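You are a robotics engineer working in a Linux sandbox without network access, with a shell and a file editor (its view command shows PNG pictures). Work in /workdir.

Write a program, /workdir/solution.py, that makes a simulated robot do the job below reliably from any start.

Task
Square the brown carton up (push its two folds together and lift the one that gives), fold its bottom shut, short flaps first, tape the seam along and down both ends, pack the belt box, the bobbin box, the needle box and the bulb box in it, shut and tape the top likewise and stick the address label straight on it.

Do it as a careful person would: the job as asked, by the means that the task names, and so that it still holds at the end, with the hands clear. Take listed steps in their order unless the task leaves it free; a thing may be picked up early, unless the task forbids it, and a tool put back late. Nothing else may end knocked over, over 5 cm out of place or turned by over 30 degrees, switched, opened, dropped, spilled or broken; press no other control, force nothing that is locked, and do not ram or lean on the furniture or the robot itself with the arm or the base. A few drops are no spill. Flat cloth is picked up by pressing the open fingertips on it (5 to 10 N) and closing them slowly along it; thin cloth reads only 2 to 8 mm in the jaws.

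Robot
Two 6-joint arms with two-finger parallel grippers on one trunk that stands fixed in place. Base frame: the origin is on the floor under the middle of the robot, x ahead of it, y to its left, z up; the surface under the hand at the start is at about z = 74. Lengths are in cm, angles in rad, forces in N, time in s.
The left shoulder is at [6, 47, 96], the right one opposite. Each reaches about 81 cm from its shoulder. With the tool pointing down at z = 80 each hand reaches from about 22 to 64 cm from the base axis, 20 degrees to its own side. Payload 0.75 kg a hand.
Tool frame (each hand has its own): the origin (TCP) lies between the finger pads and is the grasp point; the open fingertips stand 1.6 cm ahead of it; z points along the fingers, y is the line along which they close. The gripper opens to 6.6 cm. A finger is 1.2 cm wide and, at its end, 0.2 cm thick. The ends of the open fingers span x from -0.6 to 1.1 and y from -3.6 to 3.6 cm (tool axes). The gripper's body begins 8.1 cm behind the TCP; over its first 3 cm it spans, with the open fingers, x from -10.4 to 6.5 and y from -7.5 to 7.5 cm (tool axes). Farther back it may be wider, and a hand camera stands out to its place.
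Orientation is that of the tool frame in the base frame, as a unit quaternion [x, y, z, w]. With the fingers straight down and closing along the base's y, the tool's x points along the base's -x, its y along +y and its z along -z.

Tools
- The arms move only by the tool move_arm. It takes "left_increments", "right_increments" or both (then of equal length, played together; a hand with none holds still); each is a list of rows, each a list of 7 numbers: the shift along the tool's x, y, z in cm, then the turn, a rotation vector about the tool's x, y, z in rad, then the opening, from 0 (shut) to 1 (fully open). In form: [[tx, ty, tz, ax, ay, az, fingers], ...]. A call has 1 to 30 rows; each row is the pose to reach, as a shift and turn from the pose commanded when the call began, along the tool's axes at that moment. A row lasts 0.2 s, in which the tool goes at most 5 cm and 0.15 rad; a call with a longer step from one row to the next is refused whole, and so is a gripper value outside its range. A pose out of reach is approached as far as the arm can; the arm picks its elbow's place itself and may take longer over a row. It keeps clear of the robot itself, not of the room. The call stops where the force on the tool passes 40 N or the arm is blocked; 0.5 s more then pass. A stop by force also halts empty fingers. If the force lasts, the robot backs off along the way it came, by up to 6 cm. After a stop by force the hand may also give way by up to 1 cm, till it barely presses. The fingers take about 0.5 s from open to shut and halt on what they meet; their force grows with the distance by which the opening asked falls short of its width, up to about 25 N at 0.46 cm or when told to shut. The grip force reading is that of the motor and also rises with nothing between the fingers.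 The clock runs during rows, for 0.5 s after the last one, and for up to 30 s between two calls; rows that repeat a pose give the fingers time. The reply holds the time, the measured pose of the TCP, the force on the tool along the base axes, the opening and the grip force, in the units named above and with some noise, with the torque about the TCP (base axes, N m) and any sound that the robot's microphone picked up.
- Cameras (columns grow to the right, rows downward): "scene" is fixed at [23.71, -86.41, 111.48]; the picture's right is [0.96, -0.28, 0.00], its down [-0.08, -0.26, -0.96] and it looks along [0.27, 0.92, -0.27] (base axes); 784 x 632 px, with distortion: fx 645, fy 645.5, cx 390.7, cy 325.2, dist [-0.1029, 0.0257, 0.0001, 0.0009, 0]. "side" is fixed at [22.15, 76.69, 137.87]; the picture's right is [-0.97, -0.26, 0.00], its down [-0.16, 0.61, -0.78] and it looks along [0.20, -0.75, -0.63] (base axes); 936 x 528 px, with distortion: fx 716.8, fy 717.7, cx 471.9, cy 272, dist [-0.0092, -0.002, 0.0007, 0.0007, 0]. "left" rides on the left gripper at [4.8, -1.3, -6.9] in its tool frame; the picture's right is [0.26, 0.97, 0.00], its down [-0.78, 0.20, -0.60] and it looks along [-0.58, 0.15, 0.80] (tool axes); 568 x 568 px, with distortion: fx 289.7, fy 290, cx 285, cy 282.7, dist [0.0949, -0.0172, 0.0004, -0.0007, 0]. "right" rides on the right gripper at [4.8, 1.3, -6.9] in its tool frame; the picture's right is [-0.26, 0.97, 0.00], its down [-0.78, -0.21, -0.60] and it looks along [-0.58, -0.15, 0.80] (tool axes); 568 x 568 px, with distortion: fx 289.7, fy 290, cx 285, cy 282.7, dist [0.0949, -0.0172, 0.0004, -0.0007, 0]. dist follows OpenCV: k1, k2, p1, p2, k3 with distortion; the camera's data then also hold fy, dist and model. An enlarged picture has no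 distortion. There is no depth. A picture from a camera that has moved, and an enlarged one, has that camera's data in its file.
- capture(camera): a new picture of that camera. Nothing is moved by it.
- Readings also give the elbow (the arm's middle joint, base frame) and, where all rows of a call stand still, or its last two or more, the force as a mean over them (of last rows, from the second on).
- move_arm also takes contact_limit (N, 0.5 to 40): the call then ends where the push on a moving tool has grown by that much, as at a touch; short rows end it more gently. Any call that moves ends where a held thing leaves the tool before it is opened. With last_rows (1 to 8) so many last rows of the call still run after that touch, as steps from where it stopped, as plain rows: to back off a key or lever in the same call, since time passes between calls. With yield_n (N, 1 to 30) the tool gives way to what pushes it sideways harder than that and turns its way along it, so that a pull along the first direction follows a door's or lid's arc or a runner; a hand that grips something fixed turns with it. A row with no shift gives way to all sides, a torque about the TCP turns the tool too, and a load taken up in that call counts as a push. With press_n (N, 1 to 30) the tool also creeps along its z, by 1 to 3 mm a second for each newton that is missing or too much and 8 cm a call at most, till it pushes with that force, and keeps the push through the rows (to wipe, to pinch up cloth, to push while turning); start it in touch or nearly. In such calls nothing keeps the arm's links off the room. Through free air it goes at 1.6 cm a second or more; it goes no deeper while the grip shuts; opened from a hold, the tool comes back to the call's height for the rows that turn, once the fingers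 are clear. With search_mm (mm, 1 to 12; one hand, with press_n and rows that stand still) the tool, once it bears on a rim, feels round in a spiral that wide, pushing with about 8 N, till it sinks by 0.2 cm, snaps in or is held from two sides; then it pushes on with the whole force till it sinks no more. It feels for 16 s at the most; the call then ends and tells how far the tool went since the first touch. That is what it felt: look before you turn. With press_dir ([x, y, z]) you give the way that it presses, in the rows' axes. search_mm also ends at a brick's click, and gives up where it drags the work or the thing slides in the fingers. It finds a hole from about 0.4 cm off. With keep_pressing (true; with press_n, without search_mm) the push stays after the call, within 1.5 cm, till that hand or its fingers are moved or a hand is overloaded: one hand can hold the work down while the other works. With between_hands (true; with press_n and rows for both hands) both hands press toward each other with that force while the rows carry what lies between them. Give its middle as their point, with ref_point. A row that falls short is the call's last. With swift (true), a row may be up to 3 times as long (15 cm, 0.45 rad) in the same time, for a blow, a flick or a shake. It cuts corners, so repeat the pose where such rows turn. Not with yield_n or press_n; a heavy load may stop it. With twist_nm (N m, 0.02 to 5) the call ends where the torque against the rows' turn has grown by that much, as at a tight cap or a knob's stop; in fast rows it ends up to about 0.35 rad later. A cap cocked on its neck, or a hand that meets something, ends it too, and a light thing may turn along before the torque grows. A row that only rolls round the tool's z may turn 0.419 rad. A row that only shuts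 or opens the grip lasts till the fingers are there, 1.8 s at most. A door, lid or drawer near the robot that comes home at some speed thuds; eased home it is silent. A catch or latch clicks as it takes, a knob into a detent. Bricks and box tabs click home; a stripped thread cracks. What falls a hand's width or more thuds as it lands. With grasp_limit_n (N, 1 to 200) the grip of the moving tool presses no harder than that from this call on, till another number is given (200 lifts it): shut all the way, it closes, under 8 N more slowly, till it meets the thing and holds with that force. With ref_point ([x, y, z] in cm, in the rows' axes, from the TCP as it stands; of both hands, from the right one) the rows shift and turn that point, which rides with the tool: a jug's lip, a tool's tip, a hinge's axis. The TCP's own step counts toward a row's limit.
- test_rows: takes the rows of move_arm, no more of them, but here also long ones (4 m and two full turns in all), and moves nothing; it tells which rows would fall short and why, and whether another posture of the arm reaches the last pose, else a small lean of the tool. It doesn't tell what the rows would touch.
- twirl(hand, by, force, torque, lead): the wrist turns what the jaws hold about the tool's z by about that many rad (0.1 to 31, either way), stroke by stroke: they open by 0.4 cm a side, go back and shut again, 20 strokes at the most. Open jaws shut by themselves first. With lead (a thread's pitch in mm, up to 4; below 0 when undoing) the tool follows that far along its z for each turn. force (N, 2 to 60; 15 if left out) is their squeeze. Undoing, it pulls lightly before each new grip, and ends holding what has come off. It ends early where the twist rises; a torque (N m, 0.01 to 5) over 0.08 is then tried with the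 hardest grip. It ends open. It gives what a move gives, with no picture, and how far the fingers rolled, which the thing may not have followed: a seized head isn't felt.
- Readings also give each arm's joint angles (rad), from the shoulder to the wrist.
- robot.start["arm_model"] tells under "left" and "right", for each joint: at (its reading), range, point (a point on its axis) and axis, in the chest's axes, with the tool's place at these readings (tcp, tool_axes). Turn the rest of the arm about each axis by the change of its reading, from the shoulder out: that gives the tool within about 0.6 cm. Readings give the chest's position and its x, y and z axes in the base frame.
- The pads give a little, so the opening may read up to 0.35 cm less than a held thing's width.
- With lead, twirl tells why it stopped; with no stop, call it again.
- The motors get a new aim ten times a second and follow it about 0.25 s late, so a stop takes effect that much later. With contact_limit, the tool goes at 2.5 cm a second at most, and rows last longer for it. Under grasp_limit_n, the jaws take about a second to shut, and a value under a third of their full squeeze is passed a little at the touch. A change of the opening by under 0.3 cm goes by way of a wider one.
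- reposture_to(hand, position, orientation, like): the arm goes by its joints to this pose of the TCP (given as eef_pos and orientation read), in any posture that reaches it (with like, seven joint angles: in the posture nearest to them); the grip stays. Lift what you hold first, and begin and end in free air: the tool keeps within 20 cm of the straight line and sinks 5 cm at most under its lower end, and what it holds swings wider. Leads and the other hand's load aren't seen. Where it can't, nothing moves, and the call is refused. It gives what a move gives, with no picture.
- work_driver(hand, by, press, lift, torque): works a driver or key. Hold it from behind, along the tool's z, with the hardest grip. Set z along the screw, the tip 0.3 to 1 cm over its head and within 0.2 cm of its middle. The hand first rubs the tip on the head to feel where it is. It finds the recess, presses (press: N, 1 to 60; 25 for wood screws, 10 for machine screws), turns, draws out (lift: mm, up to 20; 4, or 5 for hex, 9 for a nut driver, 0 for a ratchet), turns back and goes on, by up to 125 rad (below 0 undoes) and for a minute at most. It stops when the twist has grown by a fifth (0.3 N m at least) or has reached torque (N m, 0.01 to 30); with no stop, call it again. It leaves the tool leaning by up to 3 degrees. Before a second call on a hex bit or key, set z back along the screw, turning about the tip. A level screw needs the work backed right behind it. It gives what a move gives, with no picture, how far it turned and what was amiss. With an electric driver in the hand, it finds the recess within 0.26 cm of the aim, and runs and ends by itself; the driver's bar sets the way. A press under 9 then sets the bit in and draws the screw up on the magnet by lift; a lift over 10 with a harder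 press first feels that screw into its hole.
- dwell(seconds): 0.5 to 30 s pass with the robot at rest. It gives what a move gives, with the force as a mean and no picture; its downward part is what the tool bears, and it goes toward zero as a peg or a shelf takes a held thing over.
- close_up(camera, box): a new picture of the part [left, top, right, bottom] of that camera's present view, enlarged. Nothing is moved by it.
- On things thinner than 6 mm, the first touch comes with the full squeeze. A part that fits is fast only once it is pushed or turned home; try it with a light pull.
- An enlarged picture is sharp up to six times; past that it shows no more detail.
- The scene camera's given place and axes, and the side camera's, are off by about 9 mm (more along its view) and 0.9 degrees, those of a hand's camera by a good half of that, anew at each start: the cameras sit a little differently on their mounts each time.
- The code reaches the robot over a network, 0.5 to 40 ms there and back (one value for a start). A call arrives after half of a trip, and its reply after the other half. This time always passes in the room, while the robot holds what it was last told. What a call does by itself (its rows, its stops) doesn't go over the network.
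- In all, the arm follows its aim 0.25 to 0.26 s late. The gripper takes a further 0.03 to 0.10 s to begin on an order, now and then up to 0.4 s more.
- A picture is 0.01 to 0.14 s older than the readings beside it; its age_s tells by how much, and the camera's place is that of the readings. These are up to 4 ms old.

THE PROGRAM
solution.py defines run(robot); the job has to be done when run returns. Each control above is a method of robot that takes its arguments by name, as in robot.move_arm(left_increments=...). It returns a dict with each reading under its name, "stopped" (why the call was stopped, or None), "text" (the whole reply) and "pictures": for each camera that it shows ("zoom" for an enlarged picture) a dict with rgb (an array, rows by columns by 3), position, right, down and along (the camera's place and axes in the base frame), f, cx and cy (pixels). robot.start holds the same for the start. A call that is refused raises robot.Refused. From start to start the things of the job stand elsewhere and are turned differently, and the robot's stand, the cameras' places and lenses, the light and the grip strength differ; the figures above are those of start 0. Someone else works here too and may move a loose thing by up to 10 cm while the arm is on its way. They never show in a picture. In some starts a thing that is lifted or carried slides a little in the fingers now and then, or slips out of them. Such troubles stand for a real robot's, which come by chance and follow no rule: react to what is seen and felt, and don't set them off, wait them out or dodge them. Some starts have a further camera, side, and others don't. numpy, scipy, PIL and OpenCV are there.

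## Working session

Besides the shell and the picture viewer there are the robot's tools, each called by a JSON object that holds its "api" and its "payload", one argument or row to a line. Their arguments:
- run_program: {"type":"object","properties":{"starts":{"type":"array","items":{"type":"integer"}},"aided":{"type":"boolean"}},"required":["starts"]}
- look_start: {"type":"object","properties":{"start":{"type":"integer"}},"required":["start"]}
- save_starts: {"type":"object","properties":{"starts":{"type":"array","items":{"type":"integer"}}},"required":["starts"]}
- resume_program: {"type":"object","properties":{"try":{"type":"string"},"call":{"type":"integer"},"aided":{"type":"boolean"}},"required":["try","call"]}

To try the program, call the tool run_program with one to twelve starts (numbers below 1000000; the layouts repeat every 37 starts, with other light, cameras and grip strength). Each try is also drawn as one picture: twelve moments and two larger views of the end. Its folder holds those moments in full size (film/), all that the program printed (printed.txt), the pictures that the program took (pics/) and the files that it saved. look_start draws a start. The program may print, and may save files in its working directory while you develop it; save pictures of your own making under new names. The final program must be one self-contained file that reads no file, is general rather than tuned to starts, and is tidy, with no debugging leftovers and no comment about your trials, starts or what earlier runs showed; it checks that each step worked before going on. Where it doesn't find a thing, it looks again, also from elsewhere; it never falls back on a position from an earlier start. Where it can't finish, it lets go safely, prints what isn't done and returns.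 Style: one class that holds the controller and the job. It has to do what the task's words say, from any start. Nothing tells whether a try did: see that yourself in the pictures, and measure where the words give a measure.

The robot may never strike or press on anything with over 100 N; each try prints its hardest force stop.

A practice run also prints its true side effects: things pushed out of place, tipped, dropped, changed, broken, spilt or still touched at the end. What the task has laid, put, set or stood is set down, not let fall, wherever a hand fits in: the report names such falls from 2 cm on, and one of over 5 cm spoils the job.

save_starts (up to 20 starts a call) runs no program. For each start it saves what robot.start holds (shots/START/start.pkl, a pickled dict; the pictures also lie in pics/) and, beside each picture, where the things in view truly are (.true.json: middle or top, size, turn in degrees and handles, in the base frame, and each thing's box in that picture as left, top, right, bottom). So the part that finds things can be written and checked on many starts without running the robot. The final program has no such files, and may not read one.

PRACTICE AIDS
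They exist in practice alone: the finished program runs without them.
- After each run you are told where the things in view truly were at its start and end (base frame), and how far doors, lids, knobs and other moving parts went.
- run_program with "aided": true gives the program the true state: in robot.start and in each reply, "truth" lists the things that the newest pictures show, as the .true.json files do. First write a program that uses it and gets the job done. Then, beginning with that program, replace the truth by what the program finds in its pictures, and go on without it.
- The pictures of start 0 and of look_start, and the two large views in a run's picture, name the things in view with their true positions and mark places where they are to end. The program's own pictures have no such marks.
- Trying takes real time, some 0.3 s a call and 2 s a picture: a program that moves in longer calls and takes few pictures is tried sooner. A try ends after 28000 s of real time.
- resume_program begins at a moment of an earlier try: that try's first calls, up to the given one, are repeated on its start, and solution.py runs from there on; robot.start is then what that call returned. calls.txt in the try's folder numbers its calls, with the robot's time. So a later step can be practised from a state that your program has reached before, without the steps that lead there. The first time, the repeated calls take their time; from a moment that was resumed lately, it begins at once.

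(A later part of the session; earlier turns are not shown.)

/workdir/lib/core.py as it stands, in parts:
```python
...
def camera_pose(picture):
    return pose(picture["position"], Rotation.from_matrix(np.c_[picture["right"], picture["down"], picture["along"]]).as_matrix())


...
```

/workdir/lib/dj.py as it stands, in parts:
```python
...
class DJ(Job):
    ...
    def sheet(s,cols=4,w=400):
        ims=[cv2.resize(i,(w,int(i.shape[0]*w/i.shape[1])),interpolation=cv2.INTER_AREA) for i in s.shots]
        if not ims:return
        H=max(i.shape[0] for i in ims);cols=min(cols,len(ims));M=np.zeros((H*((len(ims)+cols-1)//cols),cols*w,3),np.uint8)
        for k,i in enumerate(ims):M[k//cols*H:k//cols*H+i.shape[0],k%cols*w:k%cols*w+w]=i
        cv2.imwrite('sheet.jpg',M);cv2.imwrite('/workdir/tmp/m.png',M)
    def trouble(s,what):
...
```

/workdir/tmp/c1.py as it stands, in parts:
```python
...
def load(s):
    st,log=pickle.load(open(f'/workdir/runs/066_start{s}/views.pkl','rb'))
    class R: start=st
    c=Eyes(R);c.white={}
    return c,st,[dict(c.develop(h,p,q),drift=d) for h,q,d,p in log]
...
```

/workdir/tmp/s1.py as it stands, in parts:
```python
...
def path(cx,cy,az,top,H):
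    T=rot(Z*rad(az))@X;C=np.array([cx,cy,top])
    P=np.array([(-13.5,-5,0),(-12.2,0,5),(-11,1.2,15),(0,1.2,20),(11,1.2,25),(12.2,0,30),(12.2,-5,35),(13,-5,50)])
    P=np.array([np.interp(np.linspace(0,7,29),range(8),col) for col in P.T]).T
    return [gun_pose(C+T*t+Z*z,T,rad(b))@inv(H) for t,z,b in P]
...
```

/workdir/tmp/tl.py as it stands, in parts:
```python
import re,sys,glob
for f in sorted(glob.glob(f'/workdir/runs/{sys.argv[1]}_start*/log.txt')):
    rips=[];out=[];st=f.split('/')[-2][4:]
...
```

{"api": "run_program", "payload": {
  "starts": [36,37,38,39,40,41]
}}

```text
start 36: the program ran to its end; ended at 1057 s after 606 calls; force stops 0; side effects: none; picture: runs/112_start36/film.png
truly, at the start (base frame, cm): brown carton middle [44.0, -8.9, 74.2], turned -89.0 degrees; belt box middle [53.5, 17.9, 75.9], turned -95.0 degrees; brown carton inside top [39.5, -8.9, 81.8], turned -89.0 degrees; bobbin box middle [45.0, 18.5, 75.8], turned -100.0 degrees; needle box middle [35.6, 24.3, 75.6], turned -9.0 degrees; bulb box middle [34.6, 15.9, 76.1], turned -4.0 degrees; address label middle [65.2, -38.1, 81.5], turned -92.0 degrees; brown carton back wall middle [44.1, -23.9, 75.1], turned to 178.0 degrees (shut 90.0, open 0.0); brown carton back bottom flap middle [35.2, -24.0, 75.1], turned to 0.0 degrees (shut 90.0, open 0.0); brown carton right wall middle [44.2, -27.4, 74.4], turned to 2.0 degrees (shut 90.0, open 0.0); brown carton right bottom flap middle [35.7, -27.5, 74.4], turned to -0.0 degrees (shut 90.0, open 0.0); brown carton back top flap middle [53.0, -23.8, 75.1], turned to 0.0 degrees (shut 90.0, open 0.0); brown carton right top flap middle [52.7, -27.3, 74.4], turned to -0.0 degrees (shut 90.0, open 0.0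); brown carton front bottom flap middle [35.1, -9.0, 74.2], turned to 0.0 degrees (shut 90.0, open 0.0); brown carton left wall middle [43.9, -5.4, 74.8], turned to 2.0 degrees (shut 90.0, open 0.0); brown carton left bottom flap middle [35.4, -5.5, 74.8], turned to 0.0 degrees (shut 90.0, open 0.0)
truly, at the end (base frame, cm): brown carton middle [34.5, -17.0, 79.2], turned 148.0 degrees; belt box middle [40.6, -13.0, 76.2], turned -121.0 degrees; bobbin box middle [35.4, -9.6, 76.0], turned 59.0 degrees; needle box middle [38.6, -10.5, 78.6], turned -121.0 degrees; bulb box middle [37.8, -11.4, 81.5], turned -121.0 degrees; address label middle [36.6, -13.4, 84.5], turned -122.0 degrees; brown carton front top flap middle [36.5, -13.7, 84.3], turned to 90.6 degrees (shut 90.0, open 0.0); brown carton left top flap middle [44.8, -14.3, 83.6], turned to 95.4 degrees (shut 90.0, open 0.0); red tape gun middle [43.1, -52.5, 76.9], turned -5.0 degrees; brown carton left wall middle [48.0, -16.3, 79.2], turned to 89.9 degrees (shut 90.0, open 0.0); brown carton right top flap middle [32.2, -6.6, 83.6], turned to 94.3 degrees (shut 90.0, open 0.0); brown carton back top flap middle [40.5, -7.1, 84.3], turned to 90.5 degrees (shut 90.0, open 0.0); order tray middle [43.6, 19.1, 74.6], turned -97.0 degrees; brown carton front bottom flap middle [36.5, -13.7, 74.2], turned to 90.0 degrees (shut 90.0, open 0.0); brown carton left bottom flap middle [44.8, -14.3, 74.5], turned to 89.7 degrees (shut 90.0, open 0.0); brown carton right wall middle [29.0, -4.6, 79.2], turned to 89.9 degrees (shut 90.0, open 0.0)
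truly, parts that move: brown carton back wall turns from 90 (shut) to 0 (open) degrees: 178 at the start, 45 to 178 on the way, 90.1 at the end; brown carton back bottom flap turns from 90 (shut) to 0 (open) degrees: 0 at the start, -8.3 to 90.9 on the way, 90 at the end; brown carton right wall turns from 90 (shut) to 0 (open) degrees: 2 at the start, 2 to 135 on the way, 89.9 at the end; brown carton right bottom flap turns from 90 (shut) to 0 (open) degrees: -0 at the start, -3.4 to 155.9 on the way, 89.7 at the end; brown carton back top flap turns from 90 (shut) to 0 (open) degrees: 0 at the start, -72.7 to 90.8 on the way, 90.5 at the end; brown carton right top flap turns from 90 (shut) to 0 (open) degrees: -0 at the start, -1 to 155.2 on the way, 94.3 at the end; brown carton front bottom flap turns from 90 (shut) to 0 (open) degrees: 0 at the start, -1.4 to 90.9 on the way, 90 at the end; brown carton left wall turns from 90 (shut) to 0 (open) degrees: 2 at the start, 2 to 135 on the way, 89.9 at the end
The carton is packed, taped and labelled.

start 37: the program ran to its end; ended at 1046 s after 628 calls; force stops 0; side effects: none; picture: runs/112_start37/film.png
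truly, at the start (base frame, cm): brown carton middle [46.5, 1.4, 74.2], turned -87.0 degrees; belt box middle [52.2, 27.6, 75.9], turned -84.0 degrees; brown carton inside top [42.0, 1.1, 81.8], turned -87.0 degrees; bobbin box middle [43.8, 26.5, 75.8], turned -89.0 degrees; needle box middle [33.5, 30.6, 75.6], turned 2.0 degrees; bulb box middle [34.1, 22.1, 76.1], turned 7.0 degrees; address label middle [67.2, -27.2, 81.5], turned -101.0 degrees; brown carton back bottom flap middle [38.5, -14.1, 75.1], turned to 0.0 degrees (shut 90.0, open 0.0); brown carton back wall middle [47.3, -13.6, 75.1], turned to 178.0 degrees (shut 90.0, open 0.0); brown carton front bottom flap middle [37.6, 0.9, 74.2], turned to 0.0 degrees (shut 90.0, open 0.0); brown carton left bottom flap middle [37.8, 4.4, 74.8], turned to 0.0 degrees (shut 90.0, open 0.0); brown carton left wall middle [46.3, 4.9, 74.8], turned to 2.0 degrees (shut 90.0, open 0.0); brown carton back top flap middle [56.2, -13.1, 75.1], turned to 0.0 degrees (shut 90.0, open 0.0); order tray middle [42.3, 26.9, 74.6], turned -86.0 degrees; brown carton front top flap middle [55.3, 1.9, 74.2], turned to 0.0 degrees (shut 90.0, open 0.0); brown carton left top flap middle [54.7, 5.3, 74.8], turned to 0.0 degrees (shut 90.0, open 0.0)
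truly, at the end (base frame, cm): brown carton middle [34.0, -14.2, 79.2], turned 142.0 degrees; belt box middle [41.0, -10.3, 76.2], turned -124.0 degrees; brown carton inside top [38.6, -8.1, 74.8], turned 142.0 degrees; bobbin box middle [35.6, -6.5, 76.1], turned -127.0 degrees; needle box middle [38.7, -8.0, 78.6], turned -128.0 degrees; bulb box middle [38.4, -8.1, 81.5], turned -128.0 degrees; address label middle [36.5, -10.5, 84.5], turned -127.0 degrees; red tape gun middle [42.6, -38.3, 76.9], turned -13.0 degrees; brown carton front top flap middle [36.3, -11.1, 84.3], turned to 90.5 degrees (shut 90.0, open 0.0); order tray middle [42.3, 26.9, 74.6], turned -86.0 degrees; brown carton left top flap middle [44.6, -12.6, 83.5], turned to 95.7 degrees (shut 90.0, open 0.0); brown carton left wall middle [47.6, -14.9, 79.2], turned to 90.4 degrees (shut 90.0, open 0.0); brown carton back top flap middle [41.1, -5.1, 84.3], turned to 90.4 degrees (shut 90.0, open 0.0); brown carton right top flap middle [32.8, -3.6, 83.7], turned to 93.0 degrees (shut 90.0, open 0.0); brown carton front bottom flap middle [36.3, -11.1, 74.2], turned to 90.0 degrees (shut 90.0, open 0.0); brown carton left bottom flap middle [44.6, -12.6, 74.5], turned to 89.7 degrees (shut 90.0, open 0.0)
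truly, parts that move: brown carton back bottom flap turns from 90 (shut) to 0 (open) degrees: 0 at the start, -8.3 to 90.6 on the way, 90 at the end; brown carton back wall turns from 90 (shut) to 0 (open) degrees: 178 at the start, 45 to 178 on the way, 89.6 at the end; brown carton front bottom flap turns from 90 (shut) to 0 (open) degrees: 0 at the start, -1.5 to 90.6 on the way, 90 at the end; brown carton left bottom flap turns from 90 (shut) to 0 (open) degrees: 0 at the start, -2.5 to 153.5 on the way, 89.7 at the end; brown carton left wall turns from 90 (shut) to 0 (open) degrees: 2 at the start, 2 to 135 on the way, 90.4 at the end; brown carton back top flap turns from 90 (shut) to 0 (open) degrees: 0 at the start, -69.5 to 90.7 on the way, 90.4 at the end; brown carton front top flap turns from 90 (shut) to 0 (open) degrees: 0 at the start, -71.5 to 90.6 on the way, 90.5 at the end; brown carton left top flap turns from 90 (shut) to 0 (open) degrees: 0 at the start, -0.7 to 157.3 on the way, 95.7 at the end
Could not pack the needle box: the jaws missed the needle box.
The carton is packed, taped and labelled.

start 38: the program ran to its end; ended at 1263 s after 713 calls; force stops 0; side effects: none; picture: runs/112_start38/film.png
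truly, at the start (base frame, cm): brown carton middle [43.5, -1.1, 74.2], turned -92.0 degrees; belt box middle [50.6, 22.9, 75.9], turned -88.0 degrees; brown carton inside top [39.1, -0.9, 81.8], turned -92.0 degrees; bobbin box middle [42.1, 22.4, 75.8], turned -93.0 degrees; needle box middle [32.2, 27.2, 75.6], turned -2.0 degrees; bulb box middle [32.1, 18.7, 76.1], turned 3.0 degrees; address label middle [68.3, -31.3, 81.5], turned -83.0 degrees; order tray middle [40.6, 22.9, 74.6], turned -90.0 degrees; brown carton left bottom flap middle [35.2, 2.8, 74.8], turned to 0.0 degrees (shut 90.0, open 0.0); brown carton left wall middle [43.7, 2.5, 74.8], turned to 2.0 degrees (shut 90.0, open 0.0); brown carton back bottom flap middle [34.0, -15.6, 75.1], turned to 0.0 degrees (shut 90.0, open 0.0); brown carton front bottom flap middle [34.6, -0.7, 74.2], turned to 0.0 degrees (shut 90.0, open 0.0); brown carton left top flap middle [52.2, 2.1, 74.8], turned to 0.0 degrees (shut 90.0, open 0.0); brown carton right bottom flap middle [34.2, -19.2, 74.4], turned to -0.0 degrees (shut 90.0, open 0.0); brown carton back wall middle [42.9, -16.0, 75.1], turned to 178.0 degrees (shut 90.0, open 0.0); brown carton front top flap middle [52.4, -1.4, 74.2], turned to 0.0 degrees (shut 90.0, open 0.0)
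truly, at the end (base frame, cm): brown carton middle [34.4, -16.6, 79.2], turned 147.0 degrees; belt box middle [41.1, -13.1, 76.3], turned -123.0 degrees; brown carton inside top [38.6, -10.1, 74.8], turned 147.0 degrees; bobbin box middle [35.5, -9.3, 76.0], turned -122.0 degrees; needle box middle [38.5, -9.8, 78.6], turned -122.0 degrees; bulb box middle [38.4, -9.9, 81.5], turned -123.0 degrees; address label middle [36.7, -12.8, 84.5], turned -123.0 degrees; brown carton front top flap middle [36.5, -13.4, 84.3], turned to 90.5 degrees (shut 90.0, open 0.0); red tape gun middle [43.1, -48.4, 76.9], turned 1.0 degrees; brown carton left top flap middle [44.6, -14.2, 83.5], turned to 95.5 degrees (shut 90.0, open 0.0); order tray middle [40.6, 22.9, 74.6], turned -90.0 degrees; brown carton left wall middle [47.9, -16.2, 79.2], turned to 89.2 degrees (shut 90.0, open 0.0); brown carton back top flap middle [40.5, -6.8, 84.3], turned to 90.3 degrees (shut 90.0, open 0.0); brown carton right top flap middle [32.4, -6.0, 83.8], turned to 92.1 degrees (shut 90.0, open 0.0); brown carton front bottom flap middle [36.5, -13.4, 74.2], turned to 90.0 degrees (shut 90.0, open 0.0); brown carton left bottom flap middle [44.6, -14.2, 74.5], turned to 89.7 degrees (shut 90.0, open 0.0)
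truly, parts that move: brown carton left bottom flap turns from 90 (shut) to 0 (open) degrees: 0 at the start, -3.4 to 155.1 on the way, 89.7 at the end; brown carton left wall turns from 90 (shut) to 0 (open) degrees: 2 at the start, 2 to 135 on the way, 89.2 at the end; brown carton back bottom flap turns from 90 (shut) to 0 (open) degrees: 0 at the start, -9.4 to 90.7 on the way, 90 at the end; brown carton front bottom flap turns from 90 (shut) to 0 (open) degrees: 0 at the start, -1.5 to 90.7 on the way, 90 at the end; brown carton left top flap turns from 90 (shut) to 0 (open) degrees: 0 at the start, -0.7 to 157 on the way, 95.5 at the end; brown carton right bottom flap turns from 90 (shut) to 0 (open) degrees: -0 at the start, -2.2 to 155.9 on the way, 89.9 at the end; brown carton back wall turns from 90 (shut) to 0 (open) degrees: 178 at the start, 45 to 178 on the way, 90.8 at the end; brown carton front top flap turns from 90 (shut) to 0 (open) degrees: 0 at the start, -69.2 to 90.6 on the way, 90.5 at the end
Could not tape the bottom: the gun has shifted in the jaws.
Could not tape the bottom: the gun has shifted in the jaws.
The carton is packed, taped and labelled.

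start 39: the program ran to its end; ended at 1155 s after 660 calls; force stops 0; side effects: none; picture: runs/112_start39/film.png
truly, at the start (base frame, cm): brown carton middle [45.4, -12.2, 74.2], turned -90.0 degrees; belt box middle [51.7, 20.0, 75.9], turned -77.0 degrees; brown carton inside top [40.9, -12.1, 81.8], turned -90.0 degrees; bobbin box middle [43.5, 18.0, 75.8], turned -82.0 degrees; needle box middle [32.8, 20.7, 75.6], turned 9.0 degrees; bulb box middle [34.3, 12.4, 76.1], turned 14.0 degrees; address label middle [67.3, -37.3, 81.5], turned -77.0 degrees; brown carton back bottom flap middle [36.4, -27.1, 75.1], turned to 0.0 degrees (shut 90.0, open 0.0); brown carton front bottom flap middle [36.5, -12.1, 74.2], turned to 0.0 degrees (shut 90.0, open 0.0); brown carton back wall middle [45.2, -27.2, 75.1], turned to 178.0 degrees (shut 90.0, open 0.0); brown carton right bottom flap middle [36.7, -30.6, 74.4], turned to -0.0 degrees (shut 90.0, open 0.0); brown carton left bottom flap middle [36.9, -8.6, 74.8], turned to 0.0 degrees (shut 90.0, open 0.0); brown carton right wall middle [45.2, -30.7, 74.4], turned to 2.0 degrees (shut 90.0, open 0.0); brown carton left wall middle [45.4, -8.6, 74.8], turned to 2.0 degrees (shut 90.0, open 0.0); brown carton back top flap middle [54.1, -27.2, 75.1], turned to 0.0 degrees (shut 90.0, open 0.0); brown carton front top flap middle [54.2, -12.2, 74.2], turned to 0.0 degrees (shut 90.0, open 0.0)
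truly, at the end (base frame, cm): brown carton middle [35.5, -17.1, 79.2], turned 148.0 degrees; belt box middle [42.1, -13.7, 76.3], turned -125.0 degrees; brown carton inside top [39.6, -10.7, 74.8], turned 148.0 degrees; bobbin box middle [36.3, -10.2, 76.0], turned -122.0 degrees; needle box middle [39.2, -11.1, 78.6], turned -122.0 degrees; bulb box middle [39.5, -11.0, 81.5], turned 53.0 degrees; address label middle [37.7, -13.1, 84.5], turned -122.0 degrees; brown carton front top flap middle [37.5, -13.9, 84.3], turned to 90.4 degrees (shut 90.0, open 0.0); brown carton left top flap middle [45.8, -14.6, 83.8], turned to 91.4 degrees (shut 90.0, open 0.0); brown carton left wall middle [49.0, -16.6, 79.2], turned to 89.6 degrees (shut 90.0, open 0.0); order tray middle [41.9, 18.2, 74.6], turned -79.0 degrees; brown carton right top flap middle [33.3, -6.7, 83.6], turned to 95.3 degrees (shut 90.0, open 0.0); red tape gun middle [47.6, -52.7, 76.9], turned 2.0 degrees; brown carton back top flap middle [41.6, -7.3, 84.3], turned to 90.4 degrees (shut 90.0, open 0.0); brown carton front bottom flap middle [37.5, -13.9, 74.2], turned to 90.0 degrees (shut 90.0, open 0.0); brown carton left bottom flap middle [45.8, -14.6, 74.5], turned to 89.7 degrees (shut 90.0, open 0.0)
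truly, parts that move: brown carton back bottom flap turns from 90 (shut) to 0 (open) degrees: 0 at the start, -5.6 to 90.6 on the way, 90 at the end; brown carton front bottom flap turns from 90 (shut) to 0 (open) degrees: 0 at the start, -1 to 90.7 on the way, 90 at the end; brown carton back wall turns from 90 (shut) to 0 (open) degrees: 178 at the start, 45 to 178 on the way, 90.4 at the end; brown carton right bottom flap turns from 90 (shut) to 0 (open) degrees: -0 at the start, -2.6 to 155.4 on the way, 89.7 at the end; brown carton left bottom flap turns from 90 (shut) to 0 (open) degrees: 0 at the start, -6.3 to 152.1 on the way, 89.7 at the end; brown carton right wall turns from 90 (shut) to 0 (open) degrees: 2 at the start, 2 to 135 on the way, 89.6 at the end; brown carton left wall turns from 90 (shut) to 0 (open) degrees: 2 at the start, 2 to 135 on the way, 89.6 at the end; brown carton back top flap turns from 90 (shut) to 0 (open) degrees: 0 at the start, -70.3 to 90.7 on the way, 90.4 at the end
Could not push its folds together: the carton did not open.
The carton is packed, taped and labelled.

start 40: the program ran to its end; ended at 1451 s after 805 calls; force stops 0; side effects: none; picture: runs/112_start40/film.png
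truly, at the start (base frame, cm): brown carton middle [49.9, 3.3, 74.2], turned -92.0 degrees; belt box middle [59.5, 30.8, 75.9], turned -90.0 degrees; brown carton inside top [45.4, 3.5, 81.8], turned -92.0 degrees; bobbin box middle [51.0, 30.7, 75.8], turned -95.0 degrees; needle box middle [41.2, 35.8, 75.6], turned -4.0 degrees; bulb box middle [40.8, 27.3, 76.1], turned 1.0 degrees; address label middle [71.2, -20.6, 81.5], turned -88.0 degrees; brown carton back bottom flap middle [40.6, -11.4, 75.1], turned to 0.0 degrees (shut 90.0, open 0.0); brown carton right bottom flap middle [40.9, -14.9, 74.4], turned to -0.0 degrees (shut 90.0, open 0.0); brown carton front bottom flap middle [41.0, 3.6, 74.2], turned to 0.0 degrees (shut 90.0, open 0.0); brown carton back wall middle [49.5, -11.6, 75.1], turned to 178.0 degrees (shut 90.0, open 0.0); brown carton left bottom flap middle [41.5, 7.1, 74.8], turned to 0.0 degrees (shut 90.0, open 0.0); brown carton right wall middle [49.4, -15.2, 74.4], turned to 2.0 degrees (shut 90.0, open 0.0); order tray middle [49.5, 31.2, 74.6], turned -92.0 degrees; brown carton left wall middle [50.0, 6.8, 74.8], turned to 2.0 degrees (shut 90.0, open 0.0); brown carton back top flap middle [58.3, -11.9, 75.1], turned to 0.0 degrees (shut 90.0, open 0.0)
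truly, at the end (base frame, cm): brown carton middle [33.0, -13.2, 79.2], turned 146.0 degrees; belt box middle [40.0, -9.5, 76.2], turned 45.0 degrees; brown carton inside top [37.3, -6.8, 74.8], turned 146.0 degrees; bobbin box middle [34.2, -5.6, 76.0], turned -123.0 degrees; needle box middle [37.3, -6.6, 78.6], turned -123.0 degrees; bulb box middle [37.3, -6.5, 81.5], turned -124.0 degrees; address label middle [35.2, -9.3, 84.5], turned -124.0 degrees; brown carton front top flap middle [35.1, -10.0, 84.3], turned to 90.4 degrees (shut 90.0, open 0.0); brown carton left top flap middle [43.3, -10.9, 83.8], turned to 91.0 degrees (shut 90.0, open 0.0); order tray middle [49.5, 31.2, 74.6], turned -92.0 degrees; brown carton left wall middle [46.5, -13.0, 79.2], turned to 89.3 degrees (shut 90.0, open 0.0); brown carton back top flap middle [39.3, -3.5, 84.3], turned to 90.4 degrees (shut 90.0, open 0.0); red tape gun middle [58.1, -40.7, 76.9], turned 15.0 degrees; brown carton right top flap middle [31.1, -2.6, 83.7], turned to 93.5 degrees (shut 90.0, open 0.0); brown carton front bottom flap middle [35.1, -10.0, 74.2], turned to 90.0 degrees (shut 90.0, open 0.0); brown carton left bottom flap middle [43.3, -10.9, 74.5], turned to 89.7 degrees (shut 90.0, open 0.0)
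truly, parts that move: brown carton back bottom flap turns from 90 (shut) to 0 (open) degrees: 0 at the start, -8.4 to 90.7 on the way, 90 at the end; brown carton right bottom flap turns from 90 (shut) to 0 (open) degrees: -0 at the start, -1.4 to 146 on the way, 89.7 at the end; brown carton front bottom flap turns from 90 (shut) to 0 (open) degrees: 0 at the start, -1.5 to 90.6 on the way, 90 at the end; brown carton back wall turns from 90 (shut) to 0 (open) degrees: 178 at the start, 45 to 178 on the way, 90.7 at the end; brown carton left bottom flap turns from 90 (shut) to 0 (open) degrees: 0 at the start, -1.7 to 155.3 on the way, 89.7 at the end; brown carton right wall turns from 90 (shut) to 0 (open) degrees: 2 at the start, 2 to 135 on the way, 89.3 at the end; brown carton left wall turns from 90 (shut) to 0 (open) degrees: 2 at the start, 2 to 135 on the way, 89.3 at the end; brown carton back top flap turns from 90 (shut) to 0 (open) degrees: 0 at the start, -68.2 to 90.8 on the way, 90.4 at the end
Could not check the bottom's tape: a stretch of the seam is bare.
Could not tape the top: the tape does not take on the far end.
Could not check the top's tape: a stretch of the seam is bare.
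The carton is packed, taped and labelled.

start 41: the program ran to its end; ended at 1051 s after 597 calls; force stops 0; side effects: none; picture: runs/112_start41/film.png
truly, at the start (base frame, cm): brown carton middle [44.6, -8.4, 74.2], turned -91.0 degrees; belt box middle [54.3, 18.9, 75.9], turned -79.0 degrees; brown carton inside top [40.2, -8.3, 81.8], turned -91.0 degrees; bobbin box middle [46.0, 17.1, 75.8], turned -84.0 degrees; needle box middle [35.3, 20.2, 75.6], turned 7.0 degrees; bulb box middle [36.7, 11.8, 76.1], turned 12.0 degrees; address label middle [69.3, -35.8, 81.5], turned -99.0 degrees; brown carton front bottom flap middle [35.8, -8.2, 74.2], turned to 0.0 degrees (shut 90.0, open 0.0); brown carton left bottom flap middle [36.2, -4.7, 74.8], turned to 0.0 degrees (shut 90.0, open 0.0); brown carton back bottom flap middle [35.4, -23.2, 75.1], turned to 0.0 degrees (shut 90.0, open 0.0); brown carton left wall middle [44.7, -4.9, 74.8], turned to 2.0 degrees (shut 90.0, open 0.0); brown carton right bottom flap middle [35.7, -26.7, 74.4], turned to -0.0 degrees (shut 90.0, open 0.0); brown carton back wall middle [44.3, -23.4, 75.1], turned to 178.0 degrees (shut 90.0, open 0.0); brown carton right wall middle [44.2, -26.9, 74.4], turned to 2.0 degrees (shut 90.0, open 0.0); brown carton left top flap middle [53.2, -5.1, 74.8], turned to 0.0 degrees (shut 90.0, open 0.0); brown carton front top flap middle [53.5, -8.6, 74.2], turned to 0.0 degrees (shut 90.0, open 0.0)
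truly, at the end (base frame, cm): brown carton middle [34.1, -16.2, 79.2], turned 147.0 degrees; belt box middle [40.1, -11.9, 76.1], turned -124.0 degrees; brown carton inside top [38.4, -9.8, 74.8], turned 147.0 degrees; bobbin box middle [34.3, -8.1, 76.1], turned -123.0 degrees; needle box middle [37.9, -10.1, 78.5], turned -123.0 degrees; bulb box middle [37.3, -10.2, 81.4], turned 51.0 degrees; address label middle [36.3, -12.2, 84.5], turned -124.0 degrees; brown carton front top flap middle [36.2, -13.0, 84.3], turned to 90.6 degrees (shut 90.0, open 0.0); brown carton left top flap middle [44.5, -13.9, 83.6], turned to 95.2 degrees (shut 90.0, open 0.0); brown carton left wall middle [47.7, -16.0, 79.2], turned to 89.9 degrees (shut 90.0, open 0.0); brown carton back top flap middle [40.5, -6.6, 84.3], turned to 90.5 degrees (shut 90.0, open 0.0); brown carton right top flap middle [32.2, -5.7, 83.6], turned to 94.2 degrees (shut 90.0, open 0.0); order tray middle [44.4, 17.3, 74.6], turned -81.0 degrees; brown carton front bottom flap middle [36.2, -13.0, 74.2], turned to 90.0 degrees (shut 90.0, open 0.0); red tape gun middle [52.4, -52.5, 76.9], turned 4.0 degrees; brown carton left bottom flap middle [44.5, -13.9, 74.5], turned to 89.7 degrees (shut 90.0, open 0.0)
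truly, parts that move: brown carton front bottom flap turns from 90 (shut) to 0 (open) degrees: 0 at the start, -1.8 to 90.8 on the way, 90 at the end; brown carton left bottom flap turns from 90 (shut) to 0 (open) degrees: 0 at the start, -2.3 to 155.2 on the way, 89.7 at the end; brown carton back bottom flap turns from 90 (shut) to 0 (open) degrees: 0 at the start, -8.1 to 90.8 on the way, 90 at the end; brown carton left wall turns from 90 (shut) to 0 (open) degrees: 2 at the start, 2 to 135 on the way, 89.9 at the end; brown carton right bottom flap turns from 90 (shut) to 0 (open) degrees: -0 at the start, -4.1 to 153.5 on the way, 89.7 at the end; brown carton back wall turns from 90 (shut) to 0 (open) degrees: 178 at the start, 45 to 178 on the way, 90.1 at the end; brown carton right wall turns from 90 (shut) to 0 (open) degrees: 2 at the start, 2 to 135 on the way, 89.9 at the end; brown carton left top flap turns from 90 (shut) to 0 (open) degrees: 0 at the start, -0.4 to 156.5 on the way, 95.2 at the end
The carton is packed, taped and labelled.
```

```bash
cd /workdir
ls runs/112_start40/film | head -20; cat runs/112_start40/printed.txt | head -20; sed -n 1,5p runs/112_start40/calls.txt
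```

```text
00_0s.png
01_100s.png
02_323s.png
03_526s.png
04_743s.png
05_815s.png
06_851s.png
07_894s.png
08_1079s.png
09_1240s.png
10_1391s.png
11_1451s.png
Could not check the bottom's tape: a stretch of the seam is bare.
Could not tape the top: the tape does not take on the far end.
Could not check the top's tape: a stretch of the seam is bare.
The carton is packed, taped and labelled.
1 0.1 s capture
2 1.7 s move_arm
3 4.1 s move_arm
4 6.6 s move_arm
5 6.6 s capture
```

View /workdir/runs/112_start40/film.png

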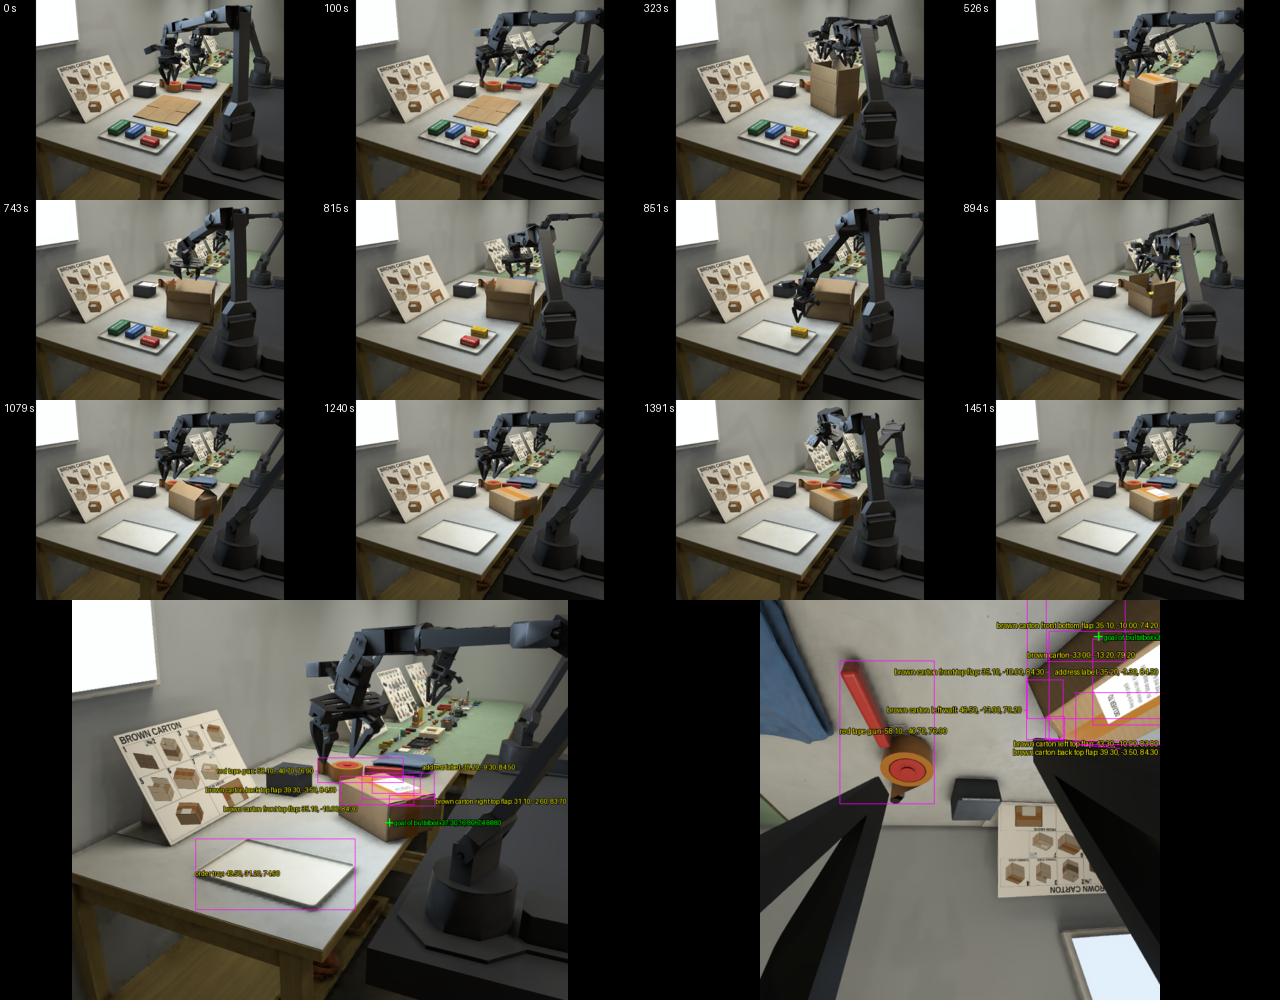

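```bash
cd /workdir; cat > tmp/ver.py <<'EOF'
"""python tmp/ver.py run [all] : rows = starts; the last tape-check pictures of bottom and top, and the last label picture"""
import sys,glob,re,cv2,numpy as np,json,os
rows=[];W=220
for d in sorted(glob.glob(f'/workdir/runs/{sys.argv[1]}_start*')):
    P=sorted(glob.glob(d+'/pics/*.png'),key=lambda p:int(os.path.basename(p).split('_')[0]))
    s=''.join({'scene':'s','left':'l','right':'r'}.get(os.path.basename(p)[:-4].split('_')[1],'x') for p in P)
    keep=[i for i,c in enumerate(s) if c!='x'];P=[P[i] for i in keep];s=s.replace('x','')
    M=[m for m in re.finditer(r'slr(r{1,3})(l{2,6})',s) if m.start()>28]
    z=lambda i:json.load(open(P[i][:-4]+'.json'))['position'][2]
    gaps=[M[i+1].start()-M[i].end() for i in range(len(M)-1)]
    print(d[-8:],[(os.path.basename(P[m.start()])[:4],len(m[1]),len(m[2])) for m in M])
    ims=[]
    if M:
        b=M[int(np.argmax(gaps))] if gaps else M[0]
        for m in (b,M[-1]): ims+=[P[m.end(1)-1],P[m.start(2)],P[m.end(2)-1]]
    ims.append(d+'/film/'+sorted(os.listdir(d+'/film'))[-1])
    row=[]
    for p in ims:
        im=cv2.imread(p)
        if 'film' in p: im=im[150:520,200:620] if False else im
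        else: im=cv2.convertScaleAbs(np.power(im/255.,.7)*255)
        im=cv2.resize(im,(W,W),interpolation=cv2.INTER_AREA);cv2.putText(im,d.split('start')[1]+' '+os.path.basename(p)[:-4],(3,14),0,.45,(0,255,255),1);row.append(im)
    rows.append(np.hstack(row+[np.zeros((W,W,3),np.uint8)]*(7-len(row))))
cv2.imwrite('/workdir/tmp/m.png',np.vstack(rows))
EOF
python tmp/ver.py 112
```

```text
_start36 [('301_', 1, 2), ('582_', 1, 2)]
_start37 [('341_', 1, 2), ('607_', 1, 2)]
_start38 [('426_', 1, 2), ('690_', 1, 2)]
_start39 [('383_', 1, 2), ('641_', 1, 2)]
_start40 [('303_', 1, 4), ('383_', 1, 2), ('720_', 1, 3), ('791_', 1, 2)]
_start41 [('309_', 1, 2), ('576_', 1, 2)]
```

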